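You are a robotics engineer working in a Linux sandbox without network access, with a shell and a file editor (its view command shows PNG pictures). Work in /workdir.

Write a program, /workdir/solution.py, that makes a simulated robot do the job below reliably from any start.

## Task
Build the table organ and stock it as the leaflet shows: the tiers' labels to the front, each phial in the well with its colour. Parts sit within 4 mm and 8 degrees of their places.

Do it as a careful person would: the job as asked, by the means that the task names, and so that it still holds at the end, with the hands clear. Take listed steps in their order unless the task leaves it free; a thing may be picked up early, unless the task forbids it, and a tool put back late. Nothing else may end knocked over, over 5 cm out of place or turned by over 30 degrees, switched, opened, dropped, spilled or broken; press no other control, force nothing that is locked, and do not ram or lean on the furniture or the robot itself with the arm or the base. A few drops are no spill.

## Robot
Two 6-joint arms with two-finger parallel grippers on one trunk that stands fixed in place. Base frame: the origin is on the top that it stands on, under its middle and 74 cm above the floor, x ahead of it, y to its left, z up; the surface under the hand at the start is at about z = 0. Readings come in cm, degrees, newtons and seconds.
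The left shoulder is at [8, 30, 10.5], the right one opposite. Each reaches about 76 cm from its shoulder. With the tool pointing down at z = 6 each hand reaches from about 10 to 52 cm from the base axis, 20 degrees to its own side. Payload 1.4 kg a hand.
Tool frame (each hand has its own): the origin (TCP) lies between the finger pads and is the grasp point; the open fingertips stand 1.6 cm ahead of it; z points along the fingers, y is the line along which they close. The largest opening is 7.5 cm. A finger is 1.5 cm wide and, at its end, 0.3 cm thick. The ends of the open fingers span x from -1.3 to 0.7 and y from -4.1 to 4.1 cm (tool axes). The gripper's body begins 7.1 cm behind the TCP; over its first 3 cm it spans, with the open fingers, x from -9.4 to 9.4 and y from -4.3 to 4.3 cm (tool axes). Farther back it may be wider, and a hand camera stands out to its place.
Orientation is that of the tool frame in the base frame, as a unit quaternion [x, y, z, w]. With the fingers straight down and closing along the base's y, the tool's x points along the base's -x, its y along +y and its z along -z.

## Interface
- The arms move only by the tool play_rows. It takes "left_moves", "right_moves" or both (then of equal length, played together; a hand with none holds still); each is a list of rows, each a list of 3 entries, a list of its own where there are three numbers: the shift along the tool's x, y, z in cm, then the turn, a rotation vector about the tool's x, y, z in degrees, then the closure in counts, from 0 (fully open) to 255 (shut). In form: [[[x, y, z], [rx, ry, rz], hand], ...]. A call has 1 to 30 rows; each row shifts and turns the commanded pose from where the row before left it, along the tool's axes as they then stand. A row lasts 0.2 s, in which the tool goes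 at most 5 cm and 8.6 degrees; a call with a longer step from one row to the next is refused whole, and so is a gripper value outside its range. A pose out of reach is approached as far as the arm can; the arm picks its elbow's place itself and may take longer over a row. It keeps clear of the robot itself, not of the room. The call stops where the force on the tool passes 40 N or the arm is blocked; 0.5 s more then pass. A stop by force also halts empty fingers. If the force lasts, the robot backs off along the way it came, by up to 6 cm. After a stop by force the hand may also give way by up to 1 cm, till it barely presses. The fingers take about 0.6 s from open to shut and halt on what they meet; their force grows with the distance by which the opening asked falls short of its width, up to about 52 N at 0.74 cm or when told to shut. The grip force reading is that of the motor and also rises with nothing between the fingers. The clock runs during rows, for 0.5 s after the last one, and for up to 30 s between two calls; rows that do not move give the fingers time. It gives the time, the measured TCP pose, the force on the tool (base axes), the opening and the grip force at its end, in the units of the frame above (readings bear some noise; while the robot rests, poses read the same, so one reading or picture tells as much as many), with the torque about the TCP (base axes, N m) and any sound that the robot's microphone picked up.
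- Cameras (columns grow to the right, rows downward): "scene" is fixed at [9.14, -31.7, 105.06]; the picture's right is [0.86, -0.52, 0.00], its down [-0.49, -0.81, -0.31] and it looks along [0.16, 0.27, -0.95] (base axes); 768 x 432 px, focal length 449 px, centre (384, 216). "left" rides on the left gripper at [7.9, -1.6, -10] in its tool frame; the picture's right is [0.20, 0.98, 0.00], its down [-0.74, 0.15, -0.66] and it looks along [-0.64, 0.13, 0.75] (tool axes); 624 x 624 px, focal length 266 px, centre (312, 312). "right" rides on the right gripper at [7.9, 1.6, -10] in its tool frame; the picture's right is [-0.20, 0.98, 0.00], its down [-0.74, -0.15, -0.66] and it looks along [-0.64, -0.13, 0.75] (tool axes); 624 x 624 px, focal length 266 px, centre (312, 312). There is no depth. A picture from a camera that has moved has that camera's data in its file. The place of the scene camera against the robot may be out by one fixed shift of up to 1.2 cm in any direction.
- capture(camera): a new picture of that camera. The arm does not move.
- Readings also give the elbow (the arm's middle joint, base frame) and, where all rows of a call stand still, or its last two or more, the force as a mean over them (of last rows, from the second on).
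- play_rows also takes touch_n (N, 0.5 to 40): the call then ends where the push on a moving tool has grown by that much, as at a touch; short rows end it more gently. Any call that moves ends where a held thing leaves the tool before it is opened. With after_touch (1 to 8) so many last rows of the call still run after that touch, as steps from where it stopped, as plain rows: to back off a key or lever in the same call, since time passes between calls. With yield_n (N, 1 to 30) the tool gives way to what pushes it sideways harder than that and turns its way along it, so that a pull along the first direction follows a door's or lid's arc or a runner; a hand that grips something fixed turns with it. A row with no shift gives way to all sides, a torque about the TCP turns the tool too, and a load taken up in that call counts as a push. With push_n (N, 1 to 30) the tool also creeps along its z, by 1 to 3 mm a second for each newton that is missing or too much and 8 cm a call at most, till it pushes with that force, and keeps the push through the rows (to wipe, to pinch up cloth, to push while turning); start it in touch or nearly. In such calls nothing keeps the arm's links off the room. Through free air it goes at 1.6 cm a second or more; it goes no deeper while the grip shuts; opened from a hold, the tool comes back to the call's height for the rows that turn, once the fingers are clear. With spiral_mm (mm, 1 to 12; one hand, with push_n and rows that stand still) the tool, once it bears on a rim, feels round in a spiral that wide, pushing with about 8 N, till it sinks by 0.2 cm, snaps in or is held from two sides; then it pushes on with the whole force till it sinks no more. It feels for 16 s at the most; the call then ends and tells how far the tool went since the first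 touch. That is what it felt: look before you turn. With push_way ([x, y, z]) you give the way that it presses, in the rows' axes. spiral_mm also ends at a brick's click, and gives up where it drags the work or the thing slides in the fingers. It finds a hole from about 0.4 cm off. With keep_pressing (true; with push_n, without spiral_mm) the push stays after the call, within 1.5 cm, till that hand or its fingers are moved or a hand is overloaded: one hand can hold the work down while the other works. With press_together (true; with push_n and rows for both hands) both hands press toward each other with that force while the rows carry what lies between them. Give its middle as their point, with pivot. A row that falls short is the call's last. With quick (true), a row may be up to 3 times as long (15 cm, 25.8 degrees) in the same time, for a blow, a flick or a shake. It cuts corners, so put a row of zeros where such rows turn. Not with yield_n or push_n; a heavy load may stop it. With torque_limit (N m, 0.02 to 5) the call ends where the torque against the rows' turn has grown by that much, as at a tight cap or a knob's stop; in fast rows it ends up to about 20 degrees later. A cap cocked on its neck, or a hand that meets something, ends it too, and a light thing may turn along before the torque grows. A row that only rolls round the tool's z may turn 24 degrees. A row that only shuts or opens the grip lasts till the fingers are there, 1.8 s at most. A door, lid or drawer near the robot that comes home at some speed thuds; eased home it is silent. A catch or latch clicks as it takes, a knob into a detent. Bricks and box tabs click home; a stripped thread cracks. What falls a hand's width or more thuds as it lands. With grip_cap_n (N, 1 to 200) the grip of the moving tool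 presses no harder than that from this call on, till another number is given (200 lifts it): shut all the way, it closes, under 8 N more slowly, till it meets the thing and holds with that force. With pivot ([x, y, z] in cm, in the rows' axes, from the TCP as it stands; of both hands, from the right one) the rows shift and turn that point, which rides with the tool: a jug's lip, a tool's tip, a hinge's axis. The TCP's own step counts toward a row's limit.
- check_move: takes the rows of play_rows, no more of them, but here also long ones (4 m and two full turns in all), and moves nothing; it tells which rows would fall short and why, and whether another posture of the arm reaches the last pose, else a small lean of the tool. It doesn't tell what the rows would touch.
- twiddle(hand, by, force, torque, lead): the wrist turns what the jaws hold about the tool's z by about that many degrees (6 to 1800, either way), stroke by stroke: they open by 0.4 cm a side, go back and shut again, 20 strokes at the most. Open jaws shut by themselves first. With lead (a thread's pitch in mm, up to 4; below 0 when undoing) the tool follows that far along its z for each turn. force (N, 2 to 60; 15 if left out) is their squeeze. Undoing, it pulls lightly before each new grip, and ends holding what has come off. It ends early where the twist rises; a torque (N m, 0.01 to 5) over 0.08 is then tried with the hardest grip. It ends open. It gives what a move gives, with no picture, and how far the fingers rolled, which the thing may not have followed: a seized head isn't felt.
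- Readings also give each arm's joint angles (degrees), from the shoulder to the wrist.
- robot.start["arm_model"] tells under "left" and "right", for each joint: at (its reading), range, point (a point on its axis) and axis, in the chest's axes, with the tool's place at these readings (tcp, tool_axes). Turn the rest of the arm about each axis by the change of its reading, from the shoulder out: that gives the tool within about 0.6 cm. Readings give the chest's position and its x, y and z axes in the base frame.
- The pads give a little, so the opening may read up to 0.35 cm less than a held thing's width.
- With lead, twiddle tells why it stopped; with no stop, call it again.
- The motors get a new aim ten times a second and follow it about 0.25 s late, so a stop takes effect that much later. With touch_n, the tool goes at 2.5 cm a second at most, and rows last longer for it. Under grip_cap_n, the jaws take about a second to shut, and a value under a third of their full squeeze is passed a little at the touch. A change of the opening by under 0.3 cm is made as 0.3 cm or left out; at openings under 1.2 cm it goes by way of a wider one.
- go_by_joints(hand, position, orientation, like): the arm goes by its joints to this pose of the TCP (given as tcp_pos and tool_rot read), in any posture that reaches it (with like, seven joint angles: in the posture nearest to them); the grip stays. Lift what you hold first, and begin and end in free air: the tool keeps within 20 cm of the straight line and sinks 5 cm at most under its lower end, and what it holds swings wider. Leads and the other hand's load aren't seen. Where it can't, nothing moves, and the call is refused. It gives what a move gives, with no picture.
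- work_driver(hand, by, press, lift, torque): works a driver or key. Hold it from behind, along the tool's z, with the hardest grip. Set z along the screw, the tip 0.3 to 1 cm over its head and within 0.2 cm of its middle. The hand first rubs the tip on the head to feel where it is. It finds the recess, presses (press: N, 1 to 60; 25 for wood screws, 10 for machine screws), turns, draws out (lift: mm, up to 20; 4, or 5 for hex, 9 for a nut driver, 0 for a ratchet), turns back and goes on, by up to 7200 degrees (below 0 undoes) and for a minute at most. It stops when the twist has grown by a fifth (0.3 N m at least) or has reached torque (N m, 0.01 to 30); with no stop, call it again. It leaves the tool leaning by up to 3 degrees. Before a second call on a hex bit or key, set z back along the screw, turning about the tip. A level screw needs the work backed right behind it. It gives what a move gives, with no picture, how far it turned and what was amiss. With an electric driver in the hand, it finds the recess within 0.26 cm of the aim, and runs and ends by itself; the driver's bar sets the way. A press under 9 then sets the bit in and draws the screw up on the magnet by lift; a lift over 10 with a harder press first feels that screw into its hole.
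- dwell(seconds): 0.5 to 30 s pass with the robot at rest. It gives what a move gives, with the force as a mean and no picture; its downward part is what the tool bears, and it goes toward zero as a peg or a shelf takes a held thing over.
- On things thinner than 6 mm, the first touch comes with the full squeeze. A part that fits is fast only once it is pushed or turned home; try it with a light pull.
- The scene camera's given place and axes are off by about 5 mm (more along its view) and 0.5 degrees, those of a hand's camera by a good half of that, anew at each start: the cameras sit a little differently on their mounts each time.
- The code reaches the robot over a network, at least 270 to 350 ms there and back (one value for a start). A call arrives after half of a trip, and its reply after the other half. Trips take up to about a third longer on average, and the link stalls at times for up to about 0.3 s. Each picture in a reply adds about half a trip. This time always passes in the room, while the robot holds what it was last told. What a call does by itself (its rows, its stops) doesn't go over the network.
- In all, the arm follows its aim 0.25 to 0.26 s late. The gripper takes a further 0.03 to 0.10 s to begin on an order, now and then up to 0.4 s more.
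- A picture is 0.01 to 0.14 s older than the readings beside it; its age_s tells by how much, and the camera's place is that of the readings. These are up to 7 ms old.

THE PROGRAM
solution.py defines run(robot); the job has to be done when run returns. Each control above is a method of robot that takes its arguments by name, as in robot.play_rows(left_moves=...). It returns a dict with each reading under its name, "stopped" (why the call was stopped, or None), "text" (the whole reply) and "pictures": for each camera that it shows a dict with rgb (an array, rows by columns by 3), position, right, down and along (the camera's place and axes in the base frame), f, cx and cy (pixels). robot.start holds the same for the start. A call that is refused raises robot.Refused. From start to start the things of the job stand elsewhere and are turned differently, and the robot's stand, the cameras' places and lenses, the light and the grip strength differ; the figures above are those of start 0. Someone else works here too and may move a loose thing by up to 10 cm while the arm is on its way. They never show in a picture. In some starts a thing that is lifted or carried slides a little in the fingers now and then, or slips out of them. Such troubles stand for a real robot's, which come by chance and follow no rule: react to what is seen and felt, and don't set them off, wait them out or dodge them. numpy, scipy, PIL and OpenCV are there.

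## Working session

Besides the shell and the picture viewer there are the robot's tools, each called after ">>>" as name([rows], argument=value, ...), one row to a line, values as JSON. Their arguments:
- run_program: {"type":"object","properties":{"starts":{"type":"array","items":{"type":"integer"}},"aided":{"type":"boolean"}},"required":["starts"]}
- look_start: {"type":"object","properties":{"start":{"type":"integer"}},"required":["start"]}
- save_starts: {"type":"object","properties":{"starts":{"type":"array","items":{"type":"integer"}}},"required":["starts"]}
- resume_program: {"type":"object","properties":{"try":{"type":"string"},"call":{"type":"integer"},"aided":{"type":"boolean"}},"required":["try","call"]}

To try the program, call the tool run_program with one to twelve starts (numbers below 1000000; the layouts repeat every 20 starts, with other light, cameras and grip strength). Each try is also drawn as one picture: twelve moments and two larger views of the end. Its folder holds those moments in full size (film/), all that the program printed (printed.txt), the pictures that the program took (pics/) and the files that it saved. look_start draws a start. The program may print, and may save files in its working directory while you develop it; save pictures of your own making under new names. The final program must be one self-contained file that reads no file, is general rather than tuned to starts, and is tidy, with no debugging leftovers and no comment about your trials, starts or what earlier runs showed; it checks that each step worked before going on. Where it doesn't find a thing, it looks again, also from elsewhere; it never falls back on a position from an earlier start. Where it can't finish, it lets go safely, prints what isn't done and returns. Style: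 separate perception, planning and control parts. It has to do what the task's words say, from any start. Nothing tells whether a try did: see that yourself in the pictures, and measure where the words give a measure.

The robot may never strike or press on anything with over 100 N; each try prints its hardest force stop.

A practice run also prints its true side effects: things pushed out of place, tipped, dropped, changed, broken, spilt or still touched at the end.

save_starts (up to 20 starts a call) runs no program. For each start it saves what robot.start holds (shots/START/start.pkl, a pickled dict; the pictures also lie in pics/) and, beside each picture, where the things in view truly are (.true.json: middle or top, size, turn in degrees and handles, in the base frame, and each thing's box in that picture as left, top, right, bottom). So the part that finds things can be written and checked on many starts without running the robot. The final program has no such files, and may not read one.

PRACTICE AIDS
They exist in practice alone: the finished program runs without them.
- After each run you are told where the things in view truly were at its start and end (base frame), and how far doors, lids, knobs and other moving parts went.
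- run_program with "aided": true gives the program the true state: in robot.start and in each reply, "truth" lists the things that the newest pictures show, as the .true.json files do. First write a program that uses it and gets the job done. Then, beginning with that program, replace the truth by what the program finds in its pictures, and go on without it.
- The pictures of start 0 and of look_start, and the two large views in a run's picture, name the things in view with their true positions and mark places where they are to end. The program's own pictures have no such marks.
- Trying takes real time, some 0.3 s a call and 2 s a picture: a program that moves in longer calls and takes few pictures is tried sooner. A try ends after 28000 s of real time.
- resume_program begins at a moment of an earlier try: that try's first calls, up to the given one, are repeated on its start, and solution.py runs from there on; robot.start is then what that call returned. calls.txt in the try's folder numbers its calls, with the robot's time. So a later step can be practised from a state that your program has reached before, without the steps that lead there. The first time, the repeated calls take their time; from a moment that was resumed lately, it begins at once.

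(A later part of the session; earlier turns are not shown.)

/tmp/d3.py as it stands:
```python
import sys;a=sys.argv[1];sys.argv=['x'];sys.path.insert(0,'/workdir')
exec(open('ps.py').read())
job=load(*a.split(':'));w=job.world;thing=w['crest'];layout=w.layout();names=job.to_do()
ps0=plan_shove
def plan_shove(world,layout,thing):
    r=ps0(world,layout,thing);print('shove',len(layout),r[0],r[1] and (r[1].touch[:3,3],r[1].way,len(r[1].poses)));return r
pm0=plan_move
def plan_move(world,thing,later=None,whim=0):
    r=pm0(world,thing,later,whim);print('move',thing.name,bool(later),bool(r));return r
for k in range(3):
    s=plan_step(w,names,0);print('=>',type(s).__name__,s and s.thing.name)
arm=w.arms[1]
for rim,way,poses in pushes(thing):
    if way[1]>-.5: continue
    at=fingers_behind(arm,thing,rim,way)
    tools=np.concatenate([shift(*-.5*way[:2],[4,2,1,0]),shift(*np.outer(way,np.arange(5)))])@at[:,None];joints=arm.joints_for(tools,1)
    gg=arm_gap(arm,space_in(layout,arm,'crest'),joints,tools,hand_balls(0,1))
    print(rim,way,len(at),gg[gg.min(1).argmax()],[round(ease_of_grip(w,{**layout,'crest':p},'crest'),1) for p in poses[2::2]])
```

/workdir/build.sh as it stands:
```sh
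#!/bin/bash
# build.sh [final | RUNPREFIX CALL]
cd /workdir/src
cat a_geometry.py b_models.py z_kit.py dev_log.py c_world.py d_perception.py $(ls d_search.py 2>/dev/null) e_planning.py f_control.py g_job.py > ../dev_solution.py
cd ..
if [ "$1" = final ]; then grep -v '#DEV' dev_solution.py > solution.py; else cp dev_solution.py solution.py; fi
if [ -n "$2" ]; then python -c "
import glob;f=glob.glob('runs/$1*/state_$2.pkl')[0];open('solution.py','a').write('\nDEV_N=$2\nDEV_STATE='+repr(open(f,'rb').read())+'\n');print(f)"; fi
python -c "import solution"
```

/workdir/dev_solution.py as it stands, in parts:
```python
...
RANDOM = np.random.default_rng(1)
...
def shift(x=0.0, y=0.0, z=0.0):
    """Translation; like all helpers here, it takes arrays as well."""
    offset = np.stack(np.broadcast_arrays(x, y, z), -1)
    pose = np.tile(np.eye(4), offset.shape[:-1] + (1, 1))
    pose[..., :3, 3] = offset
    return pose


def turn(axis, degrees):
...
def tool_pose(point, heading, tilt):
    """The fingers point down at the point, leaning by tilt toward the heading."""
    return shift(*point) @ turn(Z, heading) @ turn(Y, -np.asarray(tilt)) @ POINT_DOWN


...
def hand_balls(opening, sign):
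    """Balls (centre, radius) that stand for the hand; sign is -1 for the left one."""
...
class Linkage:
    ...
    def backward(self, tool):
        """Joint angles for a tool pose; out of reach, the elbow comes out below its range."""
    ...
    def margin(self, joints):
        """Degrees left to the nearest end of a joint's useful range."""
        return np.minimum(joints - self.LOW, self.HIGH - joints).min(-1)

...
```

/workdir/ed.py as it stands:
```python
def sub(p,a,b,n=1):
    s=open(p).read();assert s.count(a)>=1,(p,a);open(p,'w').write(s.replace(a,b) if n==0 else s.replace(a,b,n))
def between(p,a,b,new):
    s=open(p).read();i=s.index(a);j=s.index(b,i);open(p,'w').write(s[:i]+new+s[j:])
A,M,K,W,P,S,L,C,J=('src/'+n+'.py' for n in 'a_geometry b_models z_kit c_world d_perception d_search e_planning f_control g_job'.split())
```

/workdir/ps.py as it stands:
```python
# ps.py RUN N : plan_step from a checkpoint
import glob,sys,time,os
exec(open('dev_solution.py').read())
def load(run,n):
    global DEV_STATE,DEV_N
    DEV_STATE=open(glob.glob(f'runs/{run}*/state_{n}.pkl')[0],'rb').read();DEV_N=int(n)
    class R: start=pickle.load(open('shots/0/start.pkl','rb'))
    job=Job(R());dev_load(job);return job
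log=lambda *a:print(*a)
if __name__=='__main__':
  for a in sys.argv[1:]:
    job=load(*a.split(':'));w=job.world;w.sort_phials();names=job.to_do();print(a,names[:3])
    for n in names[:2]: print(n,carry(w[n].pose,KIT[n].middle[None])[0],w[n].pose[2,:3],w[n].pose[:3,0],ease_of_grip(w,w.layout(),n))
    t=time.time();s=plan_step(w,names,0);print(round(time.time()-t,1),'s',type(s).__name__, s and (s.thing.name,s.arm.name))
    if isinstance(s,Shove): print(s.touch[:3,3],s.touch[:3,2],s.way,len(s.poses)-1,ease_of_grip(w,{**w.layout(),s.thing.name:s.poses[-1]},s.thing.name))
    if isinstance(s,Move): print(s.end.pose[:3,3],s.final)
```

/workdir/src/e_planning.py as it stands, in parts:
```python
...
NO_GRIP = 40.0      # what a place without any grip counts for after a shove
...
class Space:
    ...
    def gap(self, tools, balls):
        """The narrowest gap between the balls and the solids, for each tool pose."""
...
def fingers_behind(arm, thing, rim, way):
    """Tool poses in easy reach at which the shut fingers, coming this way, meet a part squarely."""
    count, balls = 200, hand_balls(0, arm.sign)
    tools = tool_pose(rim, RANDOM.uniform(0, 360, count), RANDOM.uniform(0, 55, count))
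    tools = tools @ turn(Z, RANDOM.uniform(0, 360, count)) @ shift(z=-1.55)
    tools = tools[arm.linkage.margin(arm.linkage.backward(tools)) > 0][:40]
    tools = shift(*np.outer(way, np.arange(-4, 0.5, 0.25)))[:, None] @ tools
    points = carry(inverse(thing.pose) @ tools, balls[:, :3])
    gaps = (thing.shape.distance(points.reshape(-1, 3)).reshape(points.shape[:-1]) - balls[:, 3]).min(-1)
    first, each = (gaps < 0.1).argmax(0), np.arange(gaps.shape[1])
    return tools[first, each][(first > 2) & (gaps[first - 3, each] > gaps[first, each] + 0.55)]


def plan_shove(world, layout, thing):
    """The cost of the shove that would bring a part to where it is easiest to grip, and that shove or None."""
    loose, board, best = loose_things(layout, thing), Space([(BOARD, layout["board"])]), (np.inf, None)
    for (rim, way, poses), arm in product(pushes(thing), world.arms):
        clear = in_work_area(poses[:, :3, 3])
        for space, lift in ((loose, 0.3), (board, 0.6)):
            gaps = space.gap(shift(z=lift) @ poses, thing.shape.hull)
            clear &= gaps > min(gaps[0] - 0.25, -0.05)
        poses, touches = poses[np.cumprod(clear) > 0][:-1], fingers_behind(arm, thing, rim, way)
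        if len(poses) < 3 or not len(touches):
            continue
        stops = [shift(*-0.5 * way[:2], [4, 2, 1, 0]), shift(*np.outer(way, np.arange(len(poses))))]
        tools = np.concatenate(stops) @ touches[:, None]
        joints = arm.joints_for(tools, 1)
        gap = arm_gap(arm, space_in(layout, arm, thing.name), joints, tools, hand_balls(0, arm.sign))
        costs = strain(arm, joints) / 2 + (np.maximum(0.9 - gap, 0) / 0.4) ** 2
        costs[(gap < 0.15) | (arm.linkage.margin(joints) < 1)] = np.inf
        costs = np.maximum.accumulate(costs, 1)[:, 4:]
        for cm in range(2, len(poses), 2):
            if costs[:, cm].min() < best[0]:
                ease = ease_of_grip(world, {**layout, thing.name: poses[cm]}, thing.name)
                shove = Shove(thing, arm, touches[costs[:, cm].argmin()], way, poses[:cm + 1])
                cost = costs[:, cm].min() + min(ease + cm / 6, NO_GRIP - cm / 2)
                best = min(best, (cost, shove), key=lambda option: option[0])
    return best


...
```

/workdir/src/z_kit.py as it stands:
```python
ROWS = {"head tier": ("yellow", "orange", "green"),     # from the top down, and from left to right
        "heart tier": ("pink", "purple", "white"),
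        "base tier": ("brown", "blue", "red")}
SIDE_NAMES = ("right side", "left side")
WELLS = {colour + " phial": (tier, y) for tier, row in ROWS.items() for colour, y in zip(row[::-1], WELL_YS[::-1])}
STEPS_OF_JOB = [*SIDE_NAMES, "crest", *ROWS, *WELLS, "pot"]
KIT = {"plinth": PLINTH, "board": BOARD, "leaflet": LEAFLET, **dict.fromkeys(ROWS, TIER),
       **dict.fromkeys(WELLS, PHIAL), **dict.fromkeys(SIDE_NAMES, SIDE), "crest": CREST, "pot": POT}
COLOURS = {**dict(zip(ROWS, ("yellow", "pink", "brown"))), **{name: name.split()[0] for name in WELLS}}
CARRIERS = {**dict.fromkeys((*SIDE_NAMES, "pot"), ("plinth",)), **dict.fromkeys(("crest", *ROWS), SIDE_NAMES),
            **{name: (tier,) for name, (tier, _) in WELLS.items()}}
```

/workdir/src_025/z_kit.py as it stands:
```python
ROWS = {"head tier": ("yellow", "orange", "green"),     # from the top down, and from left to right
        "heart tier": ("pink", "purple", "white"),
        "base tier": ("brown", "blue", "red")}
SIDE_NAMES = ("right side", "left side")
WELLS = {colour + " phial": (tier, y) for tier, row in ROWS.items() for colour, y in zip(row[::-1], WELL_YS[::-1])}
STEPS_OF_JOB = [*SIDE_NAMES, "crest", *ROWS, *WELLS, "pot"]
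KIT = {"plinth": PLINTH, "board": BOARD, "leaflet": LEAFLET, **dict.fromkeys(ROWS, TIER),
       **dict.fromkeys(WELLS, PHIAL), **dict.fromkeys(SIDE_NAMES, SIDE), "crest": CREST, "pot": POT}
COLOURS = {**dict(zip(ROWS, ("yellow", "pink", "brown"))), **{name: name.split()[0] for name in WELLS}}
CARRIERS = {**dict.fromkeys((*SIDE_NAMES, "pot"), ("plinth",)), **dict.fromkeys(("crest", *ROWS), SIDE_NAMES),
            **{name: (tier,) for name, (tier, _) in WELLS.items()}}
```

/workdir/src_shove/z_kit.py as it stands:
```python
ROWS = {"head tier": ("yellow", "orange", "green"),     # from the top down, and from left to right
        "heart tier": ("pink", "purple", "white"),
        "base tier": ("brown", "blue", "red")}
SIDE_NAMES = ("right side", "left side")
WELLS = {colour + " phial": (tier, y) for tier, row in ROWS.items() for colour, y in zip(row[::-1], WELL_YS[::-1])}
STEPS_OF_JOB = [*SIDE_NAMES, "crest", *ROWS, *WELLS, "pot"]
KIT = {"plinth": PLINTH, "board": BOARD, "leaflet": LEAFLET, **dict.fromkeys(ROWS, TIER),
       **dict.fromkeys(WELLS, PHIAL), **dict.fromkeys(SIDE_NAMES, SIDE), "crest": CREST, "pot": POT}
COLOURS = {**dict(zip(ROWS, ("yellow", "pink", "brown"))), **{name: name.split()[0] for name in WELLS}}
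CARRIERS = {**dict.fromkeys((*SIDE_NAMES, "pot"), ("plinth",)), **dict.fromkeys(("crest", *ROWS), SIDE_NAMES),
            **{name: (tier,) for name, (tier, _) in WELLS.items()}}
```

```bash
cd /workdir && export OMP_NUM_THREADS=1 && python - <<'E'
from ed import *
sub(L,'''    count, balls = 200, hand_balls(0, arm.sign)
    tools = tool_pose(rim, RANDOM.uniform(0, 360, count), RANDOM.uniform(0, 55, count))
    tools = tools @ turn(Z, RANDOM.uniform(0, 360, count)) @ shift(z=-1.55)
    tools = tools[arm.linkage.margin(arm.linkage.backward(tools)) > 0][:40]
''','''    count, balls = 600, hand_balls(0, arm.sign)
    tools = shift(z=RANDOM.uniform(0, 0.2, count)) @ tool_pose(rim, *RANDOM.uniform(0, (360, 50), (count, 2)).T)
    tools = tools @ turn(Z, RANDOM.uniform(0, 360, count)) @ shift(z=-1.55)
    tools = tools[arm.linkage.margin(arm.linkage.backward(tools)) > 0][:120]
''')
sub(L,'''                cost = costs[:, cm].min() + min(ease + cm / 6, NO_GRIP - cm / 2)
                best = min(best, (cost, shove), key=lambda option: option[0])
''','''                outward = np.diff(loose.gap(shift(z=1) @ poses[[0, cm]], thing.shape.hull))[0] > 0.3
                cost = costs[:, cm].min() + min(ease + cm / 6, NO_GRIP - cm / 2 if outward else np.inf)
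                best = min(best, (cost, shove), key=lambda option: option[0])
''')
E
./build.sh; time python /tmp/d3.py 026_start141:114 | head -20; python /tmp/d3.py 027_start141:171
```

```text
move crest False False
shove 19 inf None
shove 18 7.806011592171667 (array([ 44.82, -22.54,   3.26]), array([-0.24, -0.97,  0.  ]), 3)
move head tier True True
shove 18 inf None
shove 18 inf None
=> Move head tier
move crest False False
shove 19 inf None
shove 18 6.855369954757791 (array([ 45.13, -21.96,   3.48]), array([-0.24, -0.97,  0.  ]), 3)
move head tier True True
shove 18 inf None
shove 18 inf None
=> Move head tier
move crest False False
shove 19 inf None
shove 18 8.90269805203467 (array([ 48.78, -22.64,   2.78]), array([-0.24, -0.97,  0.  ]), 3)
move head tier True True
shove 18 inf None
shove 18 inf None
move crest False False
shove 19 6.985228427431917 (array([ 48.34, -18.82,   2.97]), array([ 0., -1.,  0.]), 7)
shove 18 5.972109384422209 (array([ 44.9 , -18.88,   3.44]), array([ 0., -1.,  0.]), 7)
shove 18 6.776238520045068 (array([ 44.34, -19.65,   3.27]), array([ 0., -1.,  0.]), 7)
shove 18 6.418665069822939 (array([ 45.08, -18.86,   3.54]), array([ 0., -1.,  0.]), 7)
=> Shove crest
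move crest False False
shove 19 6.373611882800377 (array([ 44.81, -18.9 ,   3.6 ]), array([ 0., -1.,  0.]), 7)
shove 18 8.929244593549562 (array([ 48.6 , -19.25,   2.77]), array([ 0., -1.,  0.]), 7)
shove 18 5.678655398566284 (array([ 45.14, -18.95,   3.52]), array([ 0., -1.,  0.]), 7)
shove 18 5.453223986968844 (array([ 44.77, -18.95,   3.6 ]), array([ 0., -1.,  0.]), 7)
=> Shove crest
move crest False False
shove 19 6.552079440368651 (array([ 44.67, -19.73,   3.39]), array([ 0., -1.,  0.]), 7)
shove 18 5.329800876523819 (array([ 44.88, -18.83,   3.63]), array([ 0., -1.,  0.]), 7)
shove 18 5.652040643325592 (array([ 45.15, -18.88,   3.55]), array([ 0., -1.,  0.]), 7)
shove 18 5.747397374379805 (array([ 45.02, -18.68,   3.46]), array([ 0., -1.,  0.]), 7)
=> Shove crest
[ 39.57 -19.7    2.85] [ 0. -1.  0.] 88 [-0.04 -0.04 -0.12 -0.24 -0.17  0.13  0.81  0.29  0.54] [5.6, 5.9, 5.7, 3.8, 8.7, 8.7]
[ 34.39 -19.71   3.73] [ 0. -1.  0.] 97 [ 0.1  -0.06 -0.07 -0.13 -0.07  0.71  1.31  1.33  1.35] [8.0, 7.1, 7.1, 4.0]
[ 44.75 -19.69   1.94] [ 0. -1.  0.] 84 [1.05 1.05 1.02 0.68 0.68 0.68 0.68 0.68 0.68] [inf, 5.9, 4.1, 4.0]
[ 30.76 -19.72   4.33] [ 0. -1.  0.] 85 [0.92 0.55 0.55 0.43 0.58 1.39 1.97 1.91 1.92] [8.4, 8.2, 8.0]
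[ 48.37 -19.69   1.33] [ 0. -1.  0.] 80 [2.82 1.88 1.41 0.94 1.11 1.26 1.34 1.34 1.34] [inf, 7.7, 5.9]
real	0m16.944s
user	0m13.952s
sys	0m2.934s
```

```bash
cd /workdir && export OMP_NUM_THREADS=1 && ./build.sh 027_start141 142 && echo "DEV_UNTIL=['crest'];DEV_STOP=160" >> solution.py && tail -c 200 solution.py && ls runs | tail -5
```

```text
runs/027_start141/state_142.pkl
x00\x00\x00\x00\x00\x00\x00\x00\x00\x00\x00\x00\x00\x00\x00\x00\x00\x00\x00\x00\x00\x00\x00\xf0?\x94t\x94bh\x7f\x89h\x80K\x00h\x81Nh\x82h\xb2h\x83K\x00h\x84]\x94uuu.'
DEV_UNTIL=['crest'];DEV_STOP=160
026_start133
026_start138
026_start141
027_start141
028_start141
```

>>> resume_program(try="027_start141", call=142)

```text
start 141: the program ran to its end; ended at 384 s after 55 calls; force stops 0; side effects: none; picture: runs/029_start141/film.png
truly, at the start (base frame, cm): stepped organ side middle [34.5, 5.5, 8.7], turned -90.0 degrees; stepped organ side middle [34.5, 10.0, 8.7], turned -90.0 degrees; organ crest board middle [34.5, -23.5, 3.4], turned 0.0 degrees; base note tier middle [34.5, -37.3, 2.1], turned -180.0 degrees; brown capped phial middle [32.9, 20.4, 4.2], turned 87.0 degrees; blue capped phial middle [37.4, 28.0, 4.2], turned -90.0 degrees; red capped phial middle [25.0, 16.0, 4.2], turned -90.0 degrees; heart note tier middle [34.5, -45.1, 2.1], turned -180.0 degrees; pink capped phial middle [37.4, 16.0, 4.2], turned -90.0 degrees; purple capped phial middle [25.0, 28.0, 4.2], turned -90.0 degrees; white capped phial middle [31.2, 16.0, 4.2], turned -90.0 degrees; head note tier middle [34.5, -29.5, 2.1], turned -180.0 degrees; yellow capped phial middle [37.4, 22.0, 4.2], turned -90.0 degrees; orange capped phial middle [25.0, 22.0, 4.2], turned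 -90.0 degrees; green capped phial middle [31.2, 28.0, 4.2], turned -90.0 degrees; china blotter pot middle [43.2, 25.2, 4.3], turned 11.0 degrees
truly, at the end (base frame, cm): stepped organ side middle [35.6, -17.8, 10.3], turned -90.0 degrees; stepped organ side middle [35.6, -0.2, 10.3], turned -90.0 degrees; organ crest board middle [43.0, -9.0, 17.5], turned 90.0 degrees; base note tier middle [34.5, -37.3, 2.1], turned -180.0 degrees; brown capped phial middle [32.9, 20.4, 4.2], turned 87.0 degrees; blue capped phial middle [37.4, 28.0, 4.2], turned -90.0 degrees; red capped phial middle [25.0, 16.0, 4.2], turned -90.0 degrees; heart note tier middle [34.5, -45.1, 2.1], turned -180.0 degrees; pink capped phial middle [37.4, 16.0, 4.2], turned -90.0 degrees; purple capped phial middle [25.0, 28.0, 4.2], turned -90.0 degrees; white capped phial middle [31.2, 16.0, 4.2], turned -90.0 degrees; head note tier middle [29.7, -57.7, 0.9], turned 150.0 degrees; yellow capped phial middle [37.4, 22.0, 4.2], turned -90.0 degrees; orange capped phial middle [25.0, 22.0, 4.2], turned -90.0 degrees; green capped phial middle [31.2, 28.0, 4.2], turned -90.0 degrees; china blotter pot middle [43.2, 25.2, 4.3], turned 11.0 degrees
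```

```bash
cd /workdir && cut -c1-200 runs/029_start141/log.txt | head -80
```

```text
  0 MOVE SHOVE crest right [ 44.91 -22.3    3.38] [ 0.07  0.13 -0.99] [-0.23 -0.97  0.  ] 4
  2   look r [ 0.01 -0.07 -0.02] [-0.13  0.16 -0.17] 7 
 10 MISSING ['crest']
 12   look r [0.03 0.02 0.02] [ 0.11 -0.17  0.1 ] 7 
 12 MISSING ['crest']
 14   look r [-0.    0.   -0.01] [-0.02  0.09  0.03] 9 
 14   search crest FOUND 1 1.13  0.85 [ 39.09 -27.45   2.31] 100 -0.12
 14 MOVE crest right 4.3 final tilt 90 t=306 rss=282
 16   look r [-0.03  0.01  0.02] [-0.03 -0.04  0.32] 7 
 18   look r [-0.    0.02  0.02] [ 0.03 -0.01 -0.11] 7 
 20   look r [ 0.02 -0.01 -0.03] [-0.02 -0.1  -0.01] 7 
 24   look r [ 0.01 -0.05 -0.02] [-0.13 -0.02 -0.09] 7 
 24   before grip [-0.03 -0.01  0.04]
 25   width 4.29 4.3
 28   look r [-0.03  0.   -0.01] [0.08 0.09 0.05] 7 cres:76/197
 28   in hand [ 0.03  0.01 -0.02] [-0.41 -0.46 -0.12] 4.29
 31   look r [0.03 0.02 0.03] [-0.03  0.24 -0.07] 6 cres:78/243
 34   look l [-0.09  0.04  0.02] [ 0.11  0.28 -0.13] 6 cres:66/54
 35   look r [-0.03  0.08 -0.02] [0.13 0.03 0.17] 7 cres:78/246
 40   hover (0, 0, 0) [-0.43  0.01  2.83 -0.42  0.01  2.89] [ 0.17 24.88 -0.01] [0.1 1.  0. ]
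 42   entry [0.49 0.05 1.45 0.41 0.05 1.45] [-0.01 -0.13  0.24] [-0.5 -0.6 -0.1]
 43   look l [-0.01  0.02 -0.04] [-0.01 -0.09 -0.01] 5 cres:69/71
 44   look r [ 0.   -0.05  0.01] [-0.05 -0.13 -0.13] 6 cres:78/230
 44   entered [0.47 0.01 1.47 0.39 0.02 1.53] [ 0.18 -0.03  0.26] [-0.5 -0.6 -0.1]
 46   ledge [-0.01 -0.04  1.36  0.01 -0.04  1.33] [-0.1  -0.01 -0.08] [-0.6 -0.2 -1.1]
 47     push False [ 0.02  0.01 -0.27] [-1.3 -0.3  0.4]
 48     push False [-0.01  0.04 -0.14] [-1.   0.5  1.1]
 50   look l [-0.01 -0.01  0.01] [-0.02  0.02  0.03] 5 cres:68/65
 51   look r [-0.    0.02  0.02] [ 0.03 -0.08  0.06] 6 cres:78/227
 51   down [ 0.01 -0.03 -0.09 -0.04 -0.03 -0.02] [0.21 0.34 0.16] [-0.1  0.8  0.3]
 54   look l [-0.01  0.    0.  ] [-0.03  0.02  0.03] 6 
 55   look r [-0.   -0.05 -0.02] [ 0.04 -0.03 -0.23] 6 
 55   placed [-0.08 -0.01 -0.05] [ 0.06  0.63 -0.11]
 55   at plinth [31.64 -8.69  2.62] 0 1.0 0
 55   at board [32.57 -7.89  1.22] 0 1.0 0
 55   at leaflet [63.65 -3.66  9.85] 0 0.87 0
 55   at head tier [ 27.96 -57.43   0.93] -120 1.0 2
 55   at heart tier [ 32.78 -44.79   2.06] -90 1.0 3
 55   at base tier [ 32.76 -36.99   2.05] -90 1.0 3
 55   at green phial [29.31 28.31  4.22] 81 1.0 0
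 55   at orange phial [23.12 22.16  4.22] -164 1.0 0
 55   at yellow phial [35.51 22.31  4.23] 38 1.0 0
 55   at white phial [29.29 16.25  4.27] 145 1.0 0
 55   at purple phial [23.08 28.24  4.22] -154 1.0 0
 55   at pink phial [35.53 16.29  4.25] 173 1.0 0
 55   at red phial [23.16 16.17  4.22] 106 1.0 0
 55   at blue phial [35.51 28.32  4.22] 141 1.0 0
 55   at brown phial [31.03 20.7   4.23] 58 1.0 0
 55   at right side [ 33.75 -17.53  10.29] 0 1.0 0
 55   at left side [33.73  0.12 10.33] 0 1.0 0
 55   at crest [41.1  -8.68 17.49] 0 1.0 0
 55   at pot [41.35 25.57  4.25] 172 1.0 0
```

View /workdir/runs/029_start141/film.png

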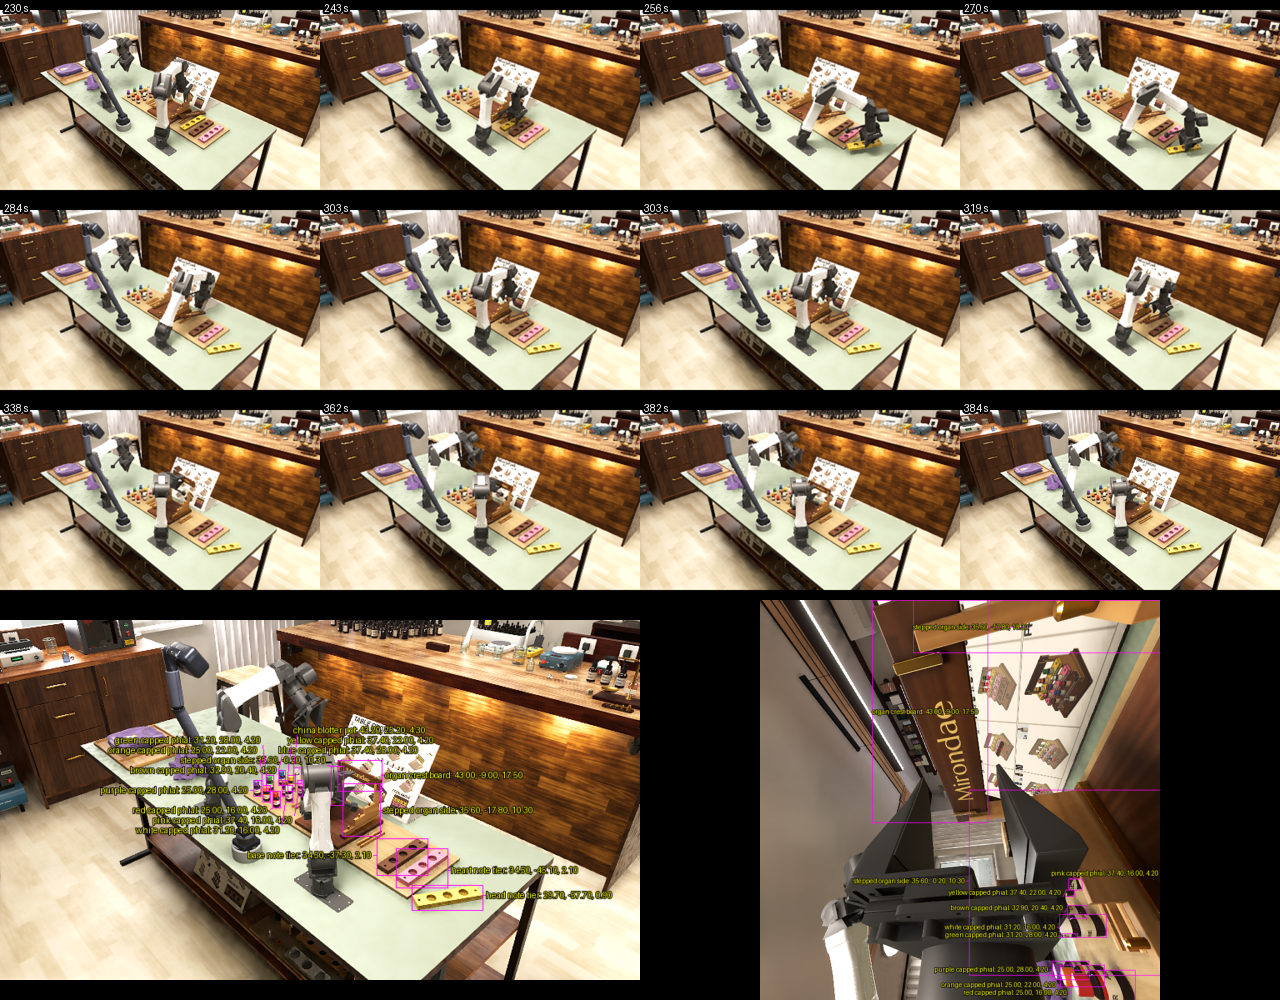

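```bash
cd /workdir && sed -n 140,465p src/b_models.py; cat src/z_kit.py
```

```text
        x, y, z = np.ascontiguousarray(points.T)
        nearest = np.full(len(points), np.inf)
        outside = [[np.maximum(lo - v, v - hi) for v, lo, hi in zip((x, y, z), *box)]
                   for box in self.boxes]
        outside += [[np.hypot(x - cx, y - cy) - radius, np.maximum(bottom - z, z - top)]
                    for cx, cy, radius, bottom, top in self.drums]
        for parts in outside:
            away = np.sqrt(sum(np.maximum(part, 0) ** 2 for part in parts))
            nearest = np.minimum(nearest, away + np.minimum(np.maximum.reduce(parts), 0))
        return nearest

    @cached_property
    def hull(self):
        """Balls that stand for the part while it is carried."""
        axes = [np.linspace(lo, hi, int((hi - lo) / 1.5) + 2)
                for lo, hi in zip(self.corners.min(0), self.corners.max(0))]
        inner = np.stack(np.meshgrid(*axes), -1).reshape(-1, 3)
        points = np.vstack([inner[self.distance(inner) < 0.05], self.points[::12]])
        return np.c_[points, np.zeros(len(points))]


BOARD_TOP = 1.2
PLINTH_TOP = 1.59
CHANNEL_X, CHANNEL_Y, CHANNEL_TOP = 2.0, 8.8, 2.76
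RING_X, RING_TOP = -9.19, 2.39
STEPS = ((-8.48, 2.38), (-3.57, 4.96), (1.44, 7.57))     # front edge and height
PIN_XS, PIN_HEIGHT = (-6.2, -1.19, 3.82), 1.43
POST_X, POST_TOP, FORK_X, FORK_BOTTOM, SLOT = 6.34, 14.98, 7.41, 12.52, 0.87
COLLAR_BOTTOM = 1.42
TIER_TOP, WELL_FLOOR, WELL_YS = 1.67, 0.5, (5.0, 0.0, -5.0)
RACK_X, SIDE_RACK_YS, CREST_RACK_Y = 1.0, (14.5, 19.0), -14.5
LEAFLET_LEAN = 29.2
FOOT = 0.03     # a part's rounded bottom edge shows this far up


def board_shape():
    """The work board with its racks, in the frame of the plinth that stands on it."""
    shape = Shape("board")
    shape.rectangle((-12.48, 14.31), (-39.3, 40.9), FOOT)
    shape.box((-12.48, 14.31), (-39.3, 40.9), (-BOARD_TOP, 0))
    for y, gap in zip((*SIDE_RACK_YS, CREST_RACK_Y), (0.74, 0.74, 0.62)):
        for way in (-1, 1):
            ys = (y + way * gap, y + way * (gap + 0.51))
            shape.box((RACK_X - 6, RACK_X + 6), ys, (0, 1.2))
            shape.rectangle((RACK_X - 6, RACK_X + 6), ys, 1.2)
    return shape.finish()


def plinth_shape():
    shape = Shape("plinth")
    shape.block((-11.43, 11.35), (-10.95, 10.95), (FOOT, PLINTH_TOP))
    ends, inner = (CHANNEL_X - 9.1, CHANNEL_X + 9.1), (CHANNEL_X - 8.54, CHANNEL_X + 8.54)
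    for y in (-CHANNEL_Y, CHANNEL_Y):
        for z in (PLINTH_TOP, CHANNEL_TOP):
            shape.rectangle(ends, (y - 1.24, y + 1.24), z)
        for way in (-1, 1):
            shape.line((inner[0], y + way * 0.54, 2.58), (inner[1], y + way * 0.54, 2.58))
            shape.box(ends, (y + way * 0.54, y + way * 1.24), (PLINTH_TOP, 2.58))
            shape.box(ends, (y + way * 0.9, y + way * 1.24), (PLINTH_TOP, CHANNEL_TOP))
        for xs in zip(ends, inner):
            shape.line((xs[1], y - 0.54, 2.72), (xs[1], y + 0.54, 2.72))
            shape.box(xs, (y - 1.24, y + 1.24), (PLINTH_TOP, CHANNEL_TOP))
    for z, radius in ((RING_TOP, 1.56), (RING_TOP, 1.72), (PLINTH_TOP, 1.72)):
        shape.circle(RING_X, 0, z, radius)
    shape.drum(RING_X, 0, 1.71, (PLINTH_TOP, RING_TOP))
    shape.paint("dark wood", (-4, 0, 4, 8), (-5, 0, 5), PLINTH_TOP)
    shape.paint("dark wood", -9.3, (-9, -7, -4, 4, 7, 9), PLINTH_TOP)
    return shape.finish()


def leaflet_shape():
    """The sheet lies in the y-z plane of this frame; its stand is behind it."""
    shape = Shape("leaflet")
    shape.loop([(0, -21.1, 0), (0, 21.1, 0), (0, 21.1, 30.15), (0, -21.1, 30.15)])
    for depth, bottom in ((1, 0), (4, 2), (9, 5), (14, 7.6)):
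        shape.box((0, depth), (-21.1, 21.1), (bottom, 30.15 - 0.5 * bottom))
    shape.paint("white", -0.05, np.linspace(-19, 19, 9), (0.5, 29.7))
    shape.paint("white", -0.05, (-20.6, 20.6), np.linspace(3, 27, 6))
    shape.rests = [shift(z=0.2) @ turn(Y, LEAFLET_LEAN)]
    return shape.finish()


def side_shape():
    shape = Shape("side")
    fronts = [x for x, _ in STEPS] + [POST_X]
    slot = (FORK_X - SLOT / 2, FORK_X + SLOT / 2)
    profile = [(-8.48, FOOT)]
    for (x, z), back, pin in zip(STEPS, fronts[1:], PIN_XS):
        profile += [(x, z), (back, z)]
        shape.box((x, 8.48), (-0.485, 0.485), (0, z))
        shape.drum(pin, 0, 0.345, (z, z + 1.2), outlined=True)
        for height, radius in ((0, 0.345), (1.28, 0.345), (PIN_HEIGHT, 0.2)):
            shape.circle(pin, 0, z + height, radius)
        shape.paint("wood", (x + 1.2, x + 3.6), (-0.5, 0.5), (z - 0.7, z / 2 + 0.6))
        shape.paint("wood", (x + 0.8, x + 4), 0, z)
        shape.paint("wood", x, 0, z - 0.6)
    profile += [(POST_X, POST_TOP), (slot[0], POST_TOP), (slot[0], FORK_BOTTOM),
                (slot[1], FORK_BOTTOM), (slot[1], POST_TOP), (8.48, POST_TOP), (8.48, FOOT)]
    for y in (-0.485, 0.485):
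        shape.loop([(x, y, z) for x, z in profile])
    for x, z in profile:
        shape.line((x, -0.45, z), (x, 0.45, z))
    shape.box((POST_X, 8.48), (-0.485, 0.485), (0, FORK_BOTTOM))
    for xs in ((POST_X, slot[0]), (slot[1], 8.48)):
        shape.box(xs, (-0.485, 0.485), (0, POST_TOP))
    shape.paint("wood", FORK_X, (-0.5, 0.5), (3, 6, 9, 11.5))
    shape.paint("wood", POST_X, 0, (9.5, 12))
    shape.keys = np.array([(-8.5, 0, 0), (8.5, 0, 0)])
    shape.racks = [shift(RACK_X, y) @ turn(Z, way) for y in SIDE_RACK_YS for way in (0, 180)]
    # The channel's ends have no lead-in: the heel goes in first and slides back to the wall.
    x, z, pitch = np.transpose([(-0.35, 0.35, 3), (-0.35, -0.5, 3), (0.2, -0.5, 3), (0.2, -0.5, 0)])
    shape.way_in = shift(8.5 + x, 0, z) @ turn(Y, pitch) @ shift(-8.5)
    # By the top step; by the post from the front or from behind; across the post when it lies flat.
    for x, z, heading, cost in ((2.9, 5.7, 0, 0), (3.4, 6.1, 0, 0.3), (FORK_X, 11.8, 0, 4), (FORK_X, 11.8, 180, 4)):
        for tilt in range(25 if z < 7 else 15, 61, 5):
            shape.grips.append(Grip(tool_pose((x, 0, z), heading, tilt), 0.94, 2.6, cost + abs(tilt - 35) / 20))
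    for heading in (-90, 90):
        for tilt in (-45, -52, -60):
            tips = tool_pose((FORK_X, 0, 10.9), heading, tilt)
            shape.grips.append(Grip(tips @ shift(z=-1.75), 2.1, 3.8, 8, (0, 0, -3.5)))
    return shape.finish(turn(X, 90), turn(X, -90))


def crest_shape():
    shape = Shape("crest")
    shape.block((-0.363, 0.363), (-10.34, 10.34), (0.08, 4.35))
    for way in (-1, 1):
        shape.block((-0.67, 0.67), (way * 7.57, way * 8.12), (COLLAR_BOTTOM, 4.36))
    shape.paint("dark wood", (-0.38, 0.38), (-9.4, -6.8, 6.8, 9.4), (1.8, 3.2))
    shape.paint("dark wood", (-0.38, 0.38), (-4, 0, 4), 3.9)
    shape.paint("dark wood", 0, np.linspace(-6, 6, 5), 4.3)
    shape.twins = turn(Z, np.array([0, 180]))
    shape.racks = [shift(RACK_X, CREST_RACK_Y) @ turn(Z, 90)]
    shape.delicate = True
    # Leaning forward, it dips its front edge into the forks, bears on their front prongs and slides down them.
    lean, gap, dip = np.transpose([(25, 0.6, 0), (25, 0.3, 0.52), (25, -0.3, 0.52), (25, -1.3, 0.37),
                                   (12, -1.3, 0.42), (8, -1.1, 0.8), (0, -0.3, 0.95)])
    shape.way_in = shift(-SLOT / 2) @ turn(Y, -lean) @ shift(gap + 0.363, 0, -dip)
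    shape.ledge = POST_TOP - FORK_BOTTOM - COLLAR_BOTTOM
    shape.keys = np.array([(0, -CHANNEL_Y, 0), (0, CHANNEL_Y, 0)])
    for y, z, cost in ((0, 3.4, 0), (1.5, 3.3, 0.6), (-3, 3.3, 1.5)):
        for tilt in range(10, 61, 5):
            pose = tool_pose((0, y, z), 90, tilt)
            shape.grips.append(Grip(pose, 0.72, 2.6, cost + abs(tilt - 30) / 20, 3.4 * pose[Z, :3]))
    # By its top and bottom edges when it lies flat, as deep as there is room under it.
    for y, heading, tilt in product(range(-6, 7, 3), (-90, 90), (10, 25, 40)):
        for depth, cost in ((0.05, 13), (0.3, 8), (0.8, 6))[:3 if abs(y) < 6 else 1]:
            tips = shift(depth, y, 2.2) @ turn(Y, -90) @ tool_pose((0, 0, 0), heading, tilt)
            shape.grips.append(Grip(tips @ shift(z=-1.55), 4.3, 5.8, cost + abs(y) / 2, (0, 0, -3.5)))
    return shape.finish(turn(Y, 90))


def tier_shape():
    shape = Shape("tier")
    shape.block((-2.3, 2.3), (-10, 10), (FOOT, TIER_TOP))
    for y in (-CHANNEL_Y, CHANNEL_Y):
        shape.circle(0, y, TIER_TOP, 0.4)
    for y in WELL_YS:
        shape.circle(0, y, TIER_TOP, 1.4)
    shape.paint("own", (-1.6, 0, 1.6), (-7.4, -2.5, 2.5, 7.4), TIER_TOP)
    shape.paint("own", (-1.5, 1.5), (-9.3, 9.3), (0, TIER_TOP))
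    shape.paint("own", (-2.3, 2.3), (-9, 9), 0.8)
    shape.keys = np.array([(0, -CHANNEL_Y, 0), (0, CHANNEL_Y, 0)])
    # A finger in each of two wells; one in the middle well and one on the front; right across.
    for x, y, headings, width, opening, cost in (
            (0, -2.5, (0, 180), 2.1, 3.9, 0), (0, 2.5, (0, 180), 2.1, 3.9, 0),
            (-1.75, 0, (-90, 90), 0.8, 2.6, 1.5), (0, 0, (-90, 90), 4.55, 6.0, 0)):
        for heading in headings:
            for tilt in (10, 15, 20, 25, 30):
                tips = tool_pose((x, y, WELL_FLOOR + 0.42), heading, tilt)
                shape.grips.append(Grip(tips @ shift(0.05, 0, -1.55), width, opening,
                                        cost + abs(tilt - 20) / 15, (0, 0, -3.5)))
    return shape.finish(turn(Y, 90), turn(Y, 180), turn(Y, 270))


def round_grips(shape, heights, width):
    """Grips at each lean, from straight above to that for a piece that lies on its side."""
    shape.round, shape.squeeze = True, 35
    shape.twins = turn(Z, np.arange(0, 360, 10))
    for height, cost in heights:
        for tilt in [*range(15, 66, 5), *range(80, 131, 10), -60, -70, -80]:
            pose = tool_pose((0, 0, height), 0, tilt) @ shift(z=-0.4 if 0 < tilt < 55 else -0.75)
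            shape.grips.append(Grip(pose, width, width + 1.55, cost + min(abs(tilt - 30), 40) / 20))


def phial_shape():
    shape = Shape("phial")
    shape.drum(0, 0, 1.35, (0.13, 3.61), outlined=True)
    shape.drum(0, 0, 1.05, (4.29, 5.92), outlined=True)
    shape.drum(0, 0, 1.05, (3.4, 4.5))
    for z, radius in ((0.13, 1.35), (1.27, 1.35), (4.29, 1.05), (5.92, 1.05)):
        shape.circle(0, 0, z, radius)
    shape.paint("own", (-0.45, 0, 0.45), (-0.45, 0, 0.45), 5.95)
    shape.paint_round("own", 1.06, 5.1)
    shape.paint_round("black", 1.36, 0.65)
    round_grips(shape, ((2.9, 0), (3.2, 0.3)), 2.65)
    return shape.finish(turn(Y, 90))


def pot_shape():
    shape = Shape("pot")
    shape.drum(0, 0, 1.4, (0, 3.39), outlined=True)
    for z, radius in ((FOOT, 1.4), (3.39, 1.4), (3.39, 1.15)):
        shape.circle(0, 0, z, radius)
    shape.drum(0, 0, 0.6, (3.39, 6.1))
    shape.paint_round("white", 1.43, (0.9, 2.5))
    shape.paint_round("black", 0.88, 3.4)
    shape.paint("white", (-0.2, 0.2), (-0.2, 0.2), 6.1)
    shape.paint("white", (-0.6, 0.6), (-0.6, 0.6), -0.01)
    round_grips(shape, ((2.4, 0), (2.7, 0.3)), 2.7)
    return shape.finish(turn(Y, 90))


BOARD, PLINTH, LEAFLET = board_shape(), plinth_shape(), leaflet_shape()
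SIDE, CREST, TIER, PHIAL, POT = side_shape(), crest_shape(), tier_shape(), phial_shape(), pot_shape()

# Cuts through a finger: z, near and far x, thickness (tool axes).
FINGER = ((1.55, 0.8, -0.55, 0.3), (0.8, 0.8, -1.2, 0.33), (0, 0.8, -1.8, 0.42),
          (-0.7, 0.8, -2.35, 0.55), (-1.4, 0.8, -2.9, 0.7), (-2.5, 0.7, -3.8, 1.25),
          (-3.8, 0.6, -5.5, 1.85), (-4.5, 0.6, -7.3, 2.2), (-5.1, 0.5, -9.3, 2.5), (-6.3, 0.5, -9.3, 2.5))


def hand_balls(opening, sign):
    """Balls (centre, radius) that stand for the hand; sign is -1 for the left one."""
    balls = []
    for z, near, far, thickness in FINGER:
        for x in np.linspace(near, far, round((near - far) / (1 - z / 6)) + 1):
            for y in (opening / 2, opening / 2 + thickness):
                balls += [(x, y, z, 0), (x, -y, z, 0)]
    for x in np.linspace(-8.7, -0.9, 6):
        balls += [(x, y, -7.3, 0.9) for y in np.linspace(-3.6, 3.6, 5)]
    balls += [(x, y, -9.4, 2.2) for x in (-7.6, -4.8, -2) for y in (-2.5, 0, 2.5)]
    balls += [(-4.4, 0, -17.5, 9), (8.73, 1.7 * sign, -11.2, 2.3)]
    balls += [(x, 0.2 * x * sign, -12, 1.3) for x in (2, 4, 6)]
    return np.array(balls)


def finger_outline(opening):
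    """The edges of the open fingers that the hand's camera sees."""
    shape = Shape("fingers")
    near = ((0.81, 0.1, 1.55), (0.81, 0.65, -1.36), (0.51, 2.5, -5.14), (0.51, 2.5, -6.3))
    far = ((0.81, 0, 1.55), (-0.53, 0, 1.55), (-2.19, 0, -0.5), (-3.22, 0, -2.1), (-4.34, 0, -3.7))
    for way in (-1, 1):
        for chain in (near, far):
            chain = (np.array(chain) + [0, opening / 2, 0]) * [1, way, 1]
            for start, end in zip(chain, chain[1:]):
                shape.line(start, end)
    return shape.finish()


def fixture_shape():
    """The camera pole between the arms, and the arms' feet."""
    shape = Shape("fixtures")
    shape.drum(2, 0, 5, (0, 60))
    for y in (-30, 30):
        shape.drum(6, y, 6, (0, 15))
    return shape.finish()


def hand_shape(sway):
    """The other hand, with room for it to sway."""
    shape = Shape("hand")
    shape.box((-10, 1), (-6.5, 6.5), (-7, 1.6))
    shape.box((-14 - sway, 11 + sway), (-6 - sway, 6 + sway), (-27, -7 + sway))
    return shape.finish()


FIXTURES, IDLE_HAND, BUSY_HAND = fixture_shape(), hand_shape(0), hand_shape(2.5)


class Linkage:
    """One arm's kinematics. The left arm (sign -1) is the mirror image of the right one."""

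    UPPER, FORE, BEND, WRIST = 26.4, 25.22, -13.76, 7.4
    SHOULDER, HAND = np.array([2.0, 10.5]), np.array([4.4, 0.0, 16.65])
    LOW = np.array([-110, -80, 28, -87, 12, -117])
    HIGH = np.array([110, 110, 160, 87, 168, 117])

    def __init__(self, sign):
        self.sign = sign
        self.foot = np.array([6.0, -30.0 * sign, 0.0])

    def links(self, joints):
        """Shoulder, elbow, pitch joint and wrist as (reach, height), and the last link's angle."""
        angles = np.cumsum(joints[..., 1:4], -1) + [0, self.BEND, 0]
        steps = np.stack([np.sin(np.radians(angles)), np.cos(np.radians(angles))], -1)
        steps = steps * [[self.UPPER], [self.FORE], [self.WRIST]]
        steps = np.concatenate([0 * steps[..., :1, :] + self.SHOULDER, steps], -2)
        return np.cumsum(steps, -2), angles[..., 2]

    def forward(self, joints):
        points, pitch = self.links(joints)
        return (shift(*self.foot) @ turn(Z, self.sign * joints[..., 0])
                @ shift(points[..., 3, 0], 0, points[..., 3, 1]) @ turn(Y, pitch)
                @ turn(X, self.sign * (joints[..., 4] - 90))
                @ turn(Z, self.sign * joints[..., 5]) @ shift(*self.HAND))

    def backward(self, tool):
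        """Joint angles for a tool pose; out of reach, the elbow comes out below its range."""
        wrist = tool[..., :3, 3] - tool[..., :3, :3] @ self.HAND - self.foot
        swing = np.degrees(np.arctan2(wrist[..., Y], wrist[..., X]))
        axes = turn(Z, -swing) @ tool
        pitch = np.arctan2(axes[..., 0, 2], axes[..., 2, 2]) % (2 * np.pi)
        yaw = -np.degrees(np.arcsin(np.clip(axes[..., 1, 2], -1, 1)))
        roll = np.degrees(np.arctan2(axes[..., 1, 0], axes[..., 1, 1]))
        out = length(wrist[..., :2]) - self.WRIST * np.sin(pitch) - self.SHOULDER[0]
        up = wrist[..., Z] - self.WRIST * np.cos(pitch) - self.SHOULDER[1]
        cosine = (out ** 2 + up ** 2 - self.UPPER ** 2 - self.FORE ** 2) / (2 * self.UPPER * self.FORE)
        fold = np.arccos(np.clip(cosine, -1, 1))
        lean = np.degrees(np.arctan2(out, up) - np.arctan2(
            self.FORE * np.sin(fold), self.UPPER + self.FORE * np.cos(fold)))
        elbow = np.degrees(fold) - self.BEND
        return np.stack([self.sign * swing, lean, elbow, np.degrees(pitch) - lean - elbow,
                         90 + self.sign * yaw, self.sign * roll], -1)

    def margin(self, joints):
        """Degrees left to the nearest end of a joint's useful range."""
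        return np.minimum(joints - self.LOW, self.HIGH - joints).min(-1)

    def gravity_levers(self, joints):
        """How far the hand's weight sinks per turn of each joint, in units of 30 cm a radian."""
        probes = joints[..., None, :] + np.vstack([np.zeros(6), np.eye(6)])
        height = (self.forward(probes) @ [-4, 0, -11, 1])[..., Z]
        return np.degrees(height[..., :1] - height[..., 1:]) / 30


ROWS = {"head tier": ("yellow", "orange", "green"),     # from the top down, and from left to right
        "heart tier": ("pink", "purple", "white"),
        "base tier": ("brown", "blue", "red")}
SIDE_NAMES = ("right side", "left side")
WELLS = {colour + " phial": (tier, y) for tier, row in ROWS.items() for colour, y in zip(row[::-1], WELL_YS[::-1])}
STEPS_OF_JOB = [*SIDE_NAMES, "crest", *ROWS, *WELLS, "pot"]
KIT = {"plinth": PLINTH, "board": BOARD, "leaflet": LEAFLET, **dict.fromkeys(ROWS, TIER),
       **dict.fromkeys(WELLS, PHIAL), **dict.fromkeys(SIDE_NAMES, SIDE), "crest": CREST, "pot": POT}
COLOURS = {**dict(zip(ROWS, ("yellow", "pink", "brown"))), **{name: name.split()[0] for name in WELLS}}
CARRIERS = {**dict.fromkeys((*SIDE_NAMES, "pot"), ("plinth",)), **dict.fromkeys(("crest", *ROWS), SIDE_NAMES),
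            **{name: (tier,) for name, (tier, _) in WELLS.items()}}
```

```bash
cd /workdir && ls runs/025_start*/ -d; ls runs/025_start118/pics | head -12; python - <<'E'
from PIL import Image
import glob
fs=sorted(glob.glob('/workdir/runs/025_start118/pics/*.png') or glob.glob('/workdir/runs/025_start118/pics/*.jpg'))
fs=[f for f in fs if 'scene' not in f][2:10]
im=Image.new('RGB',(4*480,2*480))
for i,f in enumerate(fs): im.paste(Image.open(f).resize((480,480)),(i%4*480,i//4*480))
im.save('/workdir/v/a.png')
E
```

```text
runs/025_start100/
runs/025_start106/
runs/025_start110/
runs/025_start113/
runs/025_start118/
runs/025_start119/
000_left.json
000_left.png
000_right.json
000_right.png
000_scene.json
000_scene.png
006_right.json
006_right.png
009_right.json
009_right.png
011_right.json
011_right.png
```

View /workdir/v/a.png

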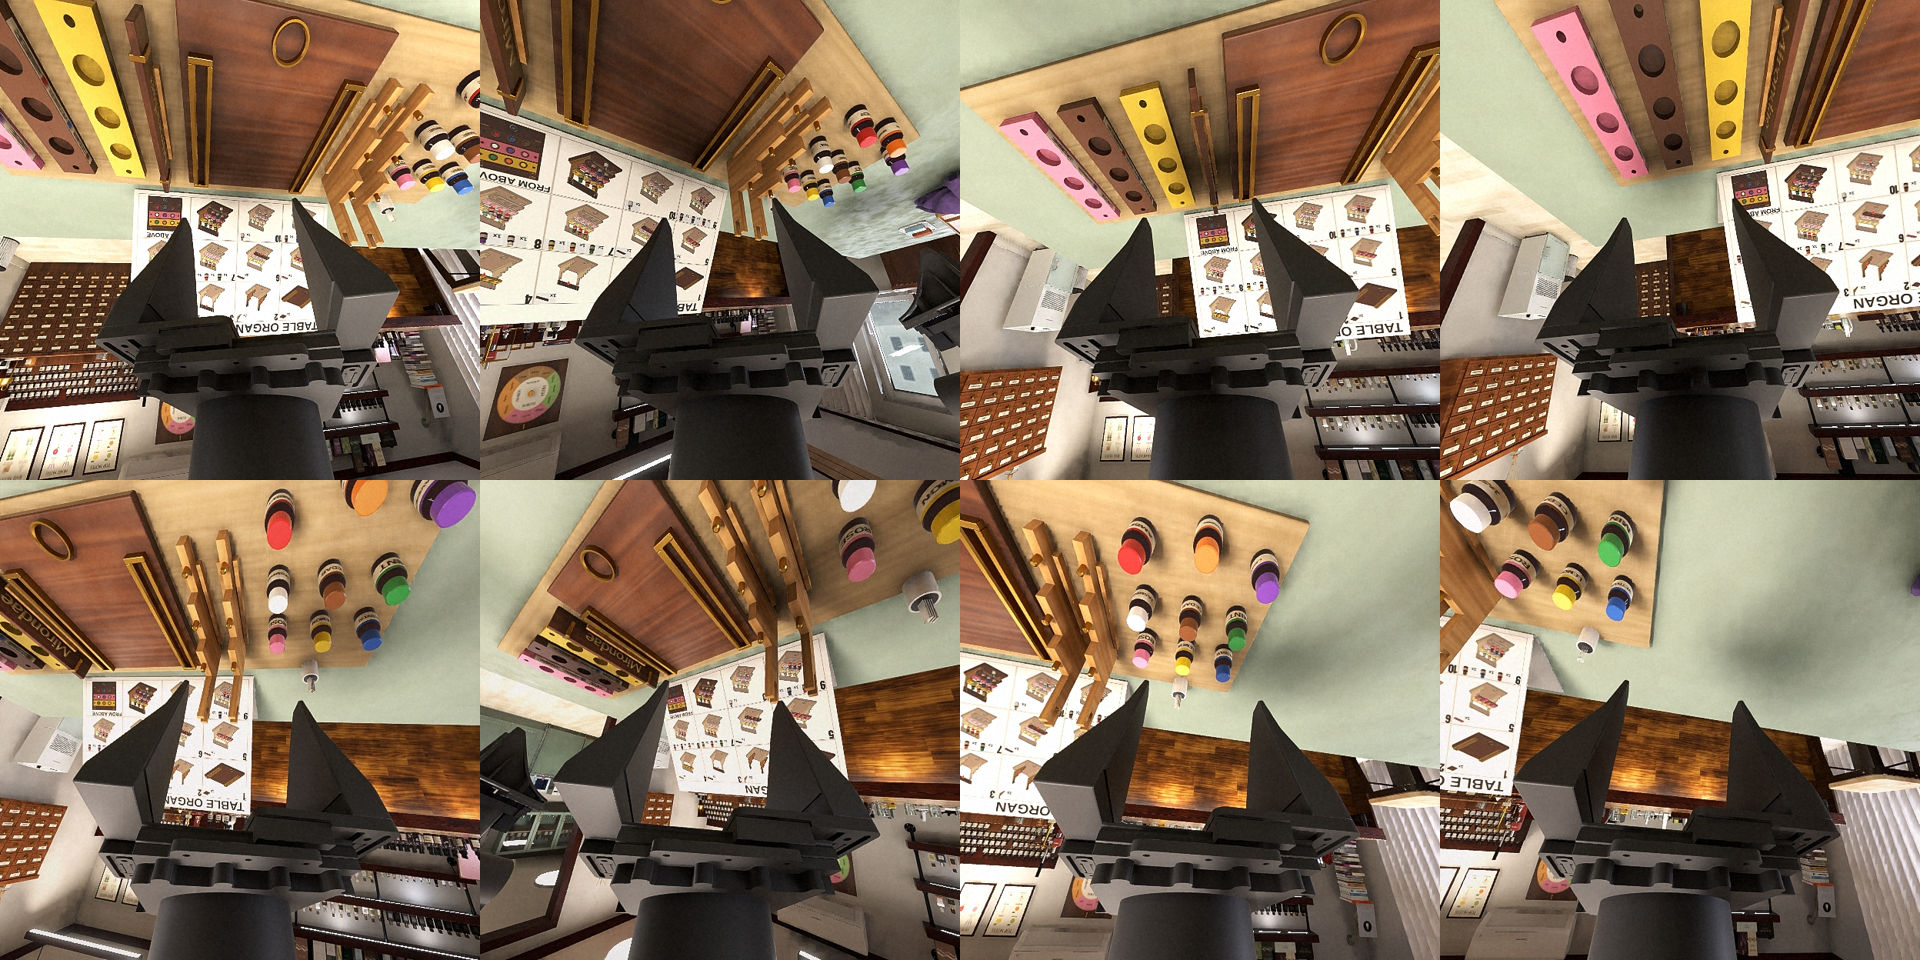

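```bash
cd /workdir && export OMP_NUM_THREADS=1 && rm -rf src_029 && cp -r src src_029 && ./build.sh && echo "DEV_DROP={'crest':(1,.15,.9)};DEV_UNTIL=['crest'];DEV_STOP=420" >> solution.py
```

```text
(no output)
```

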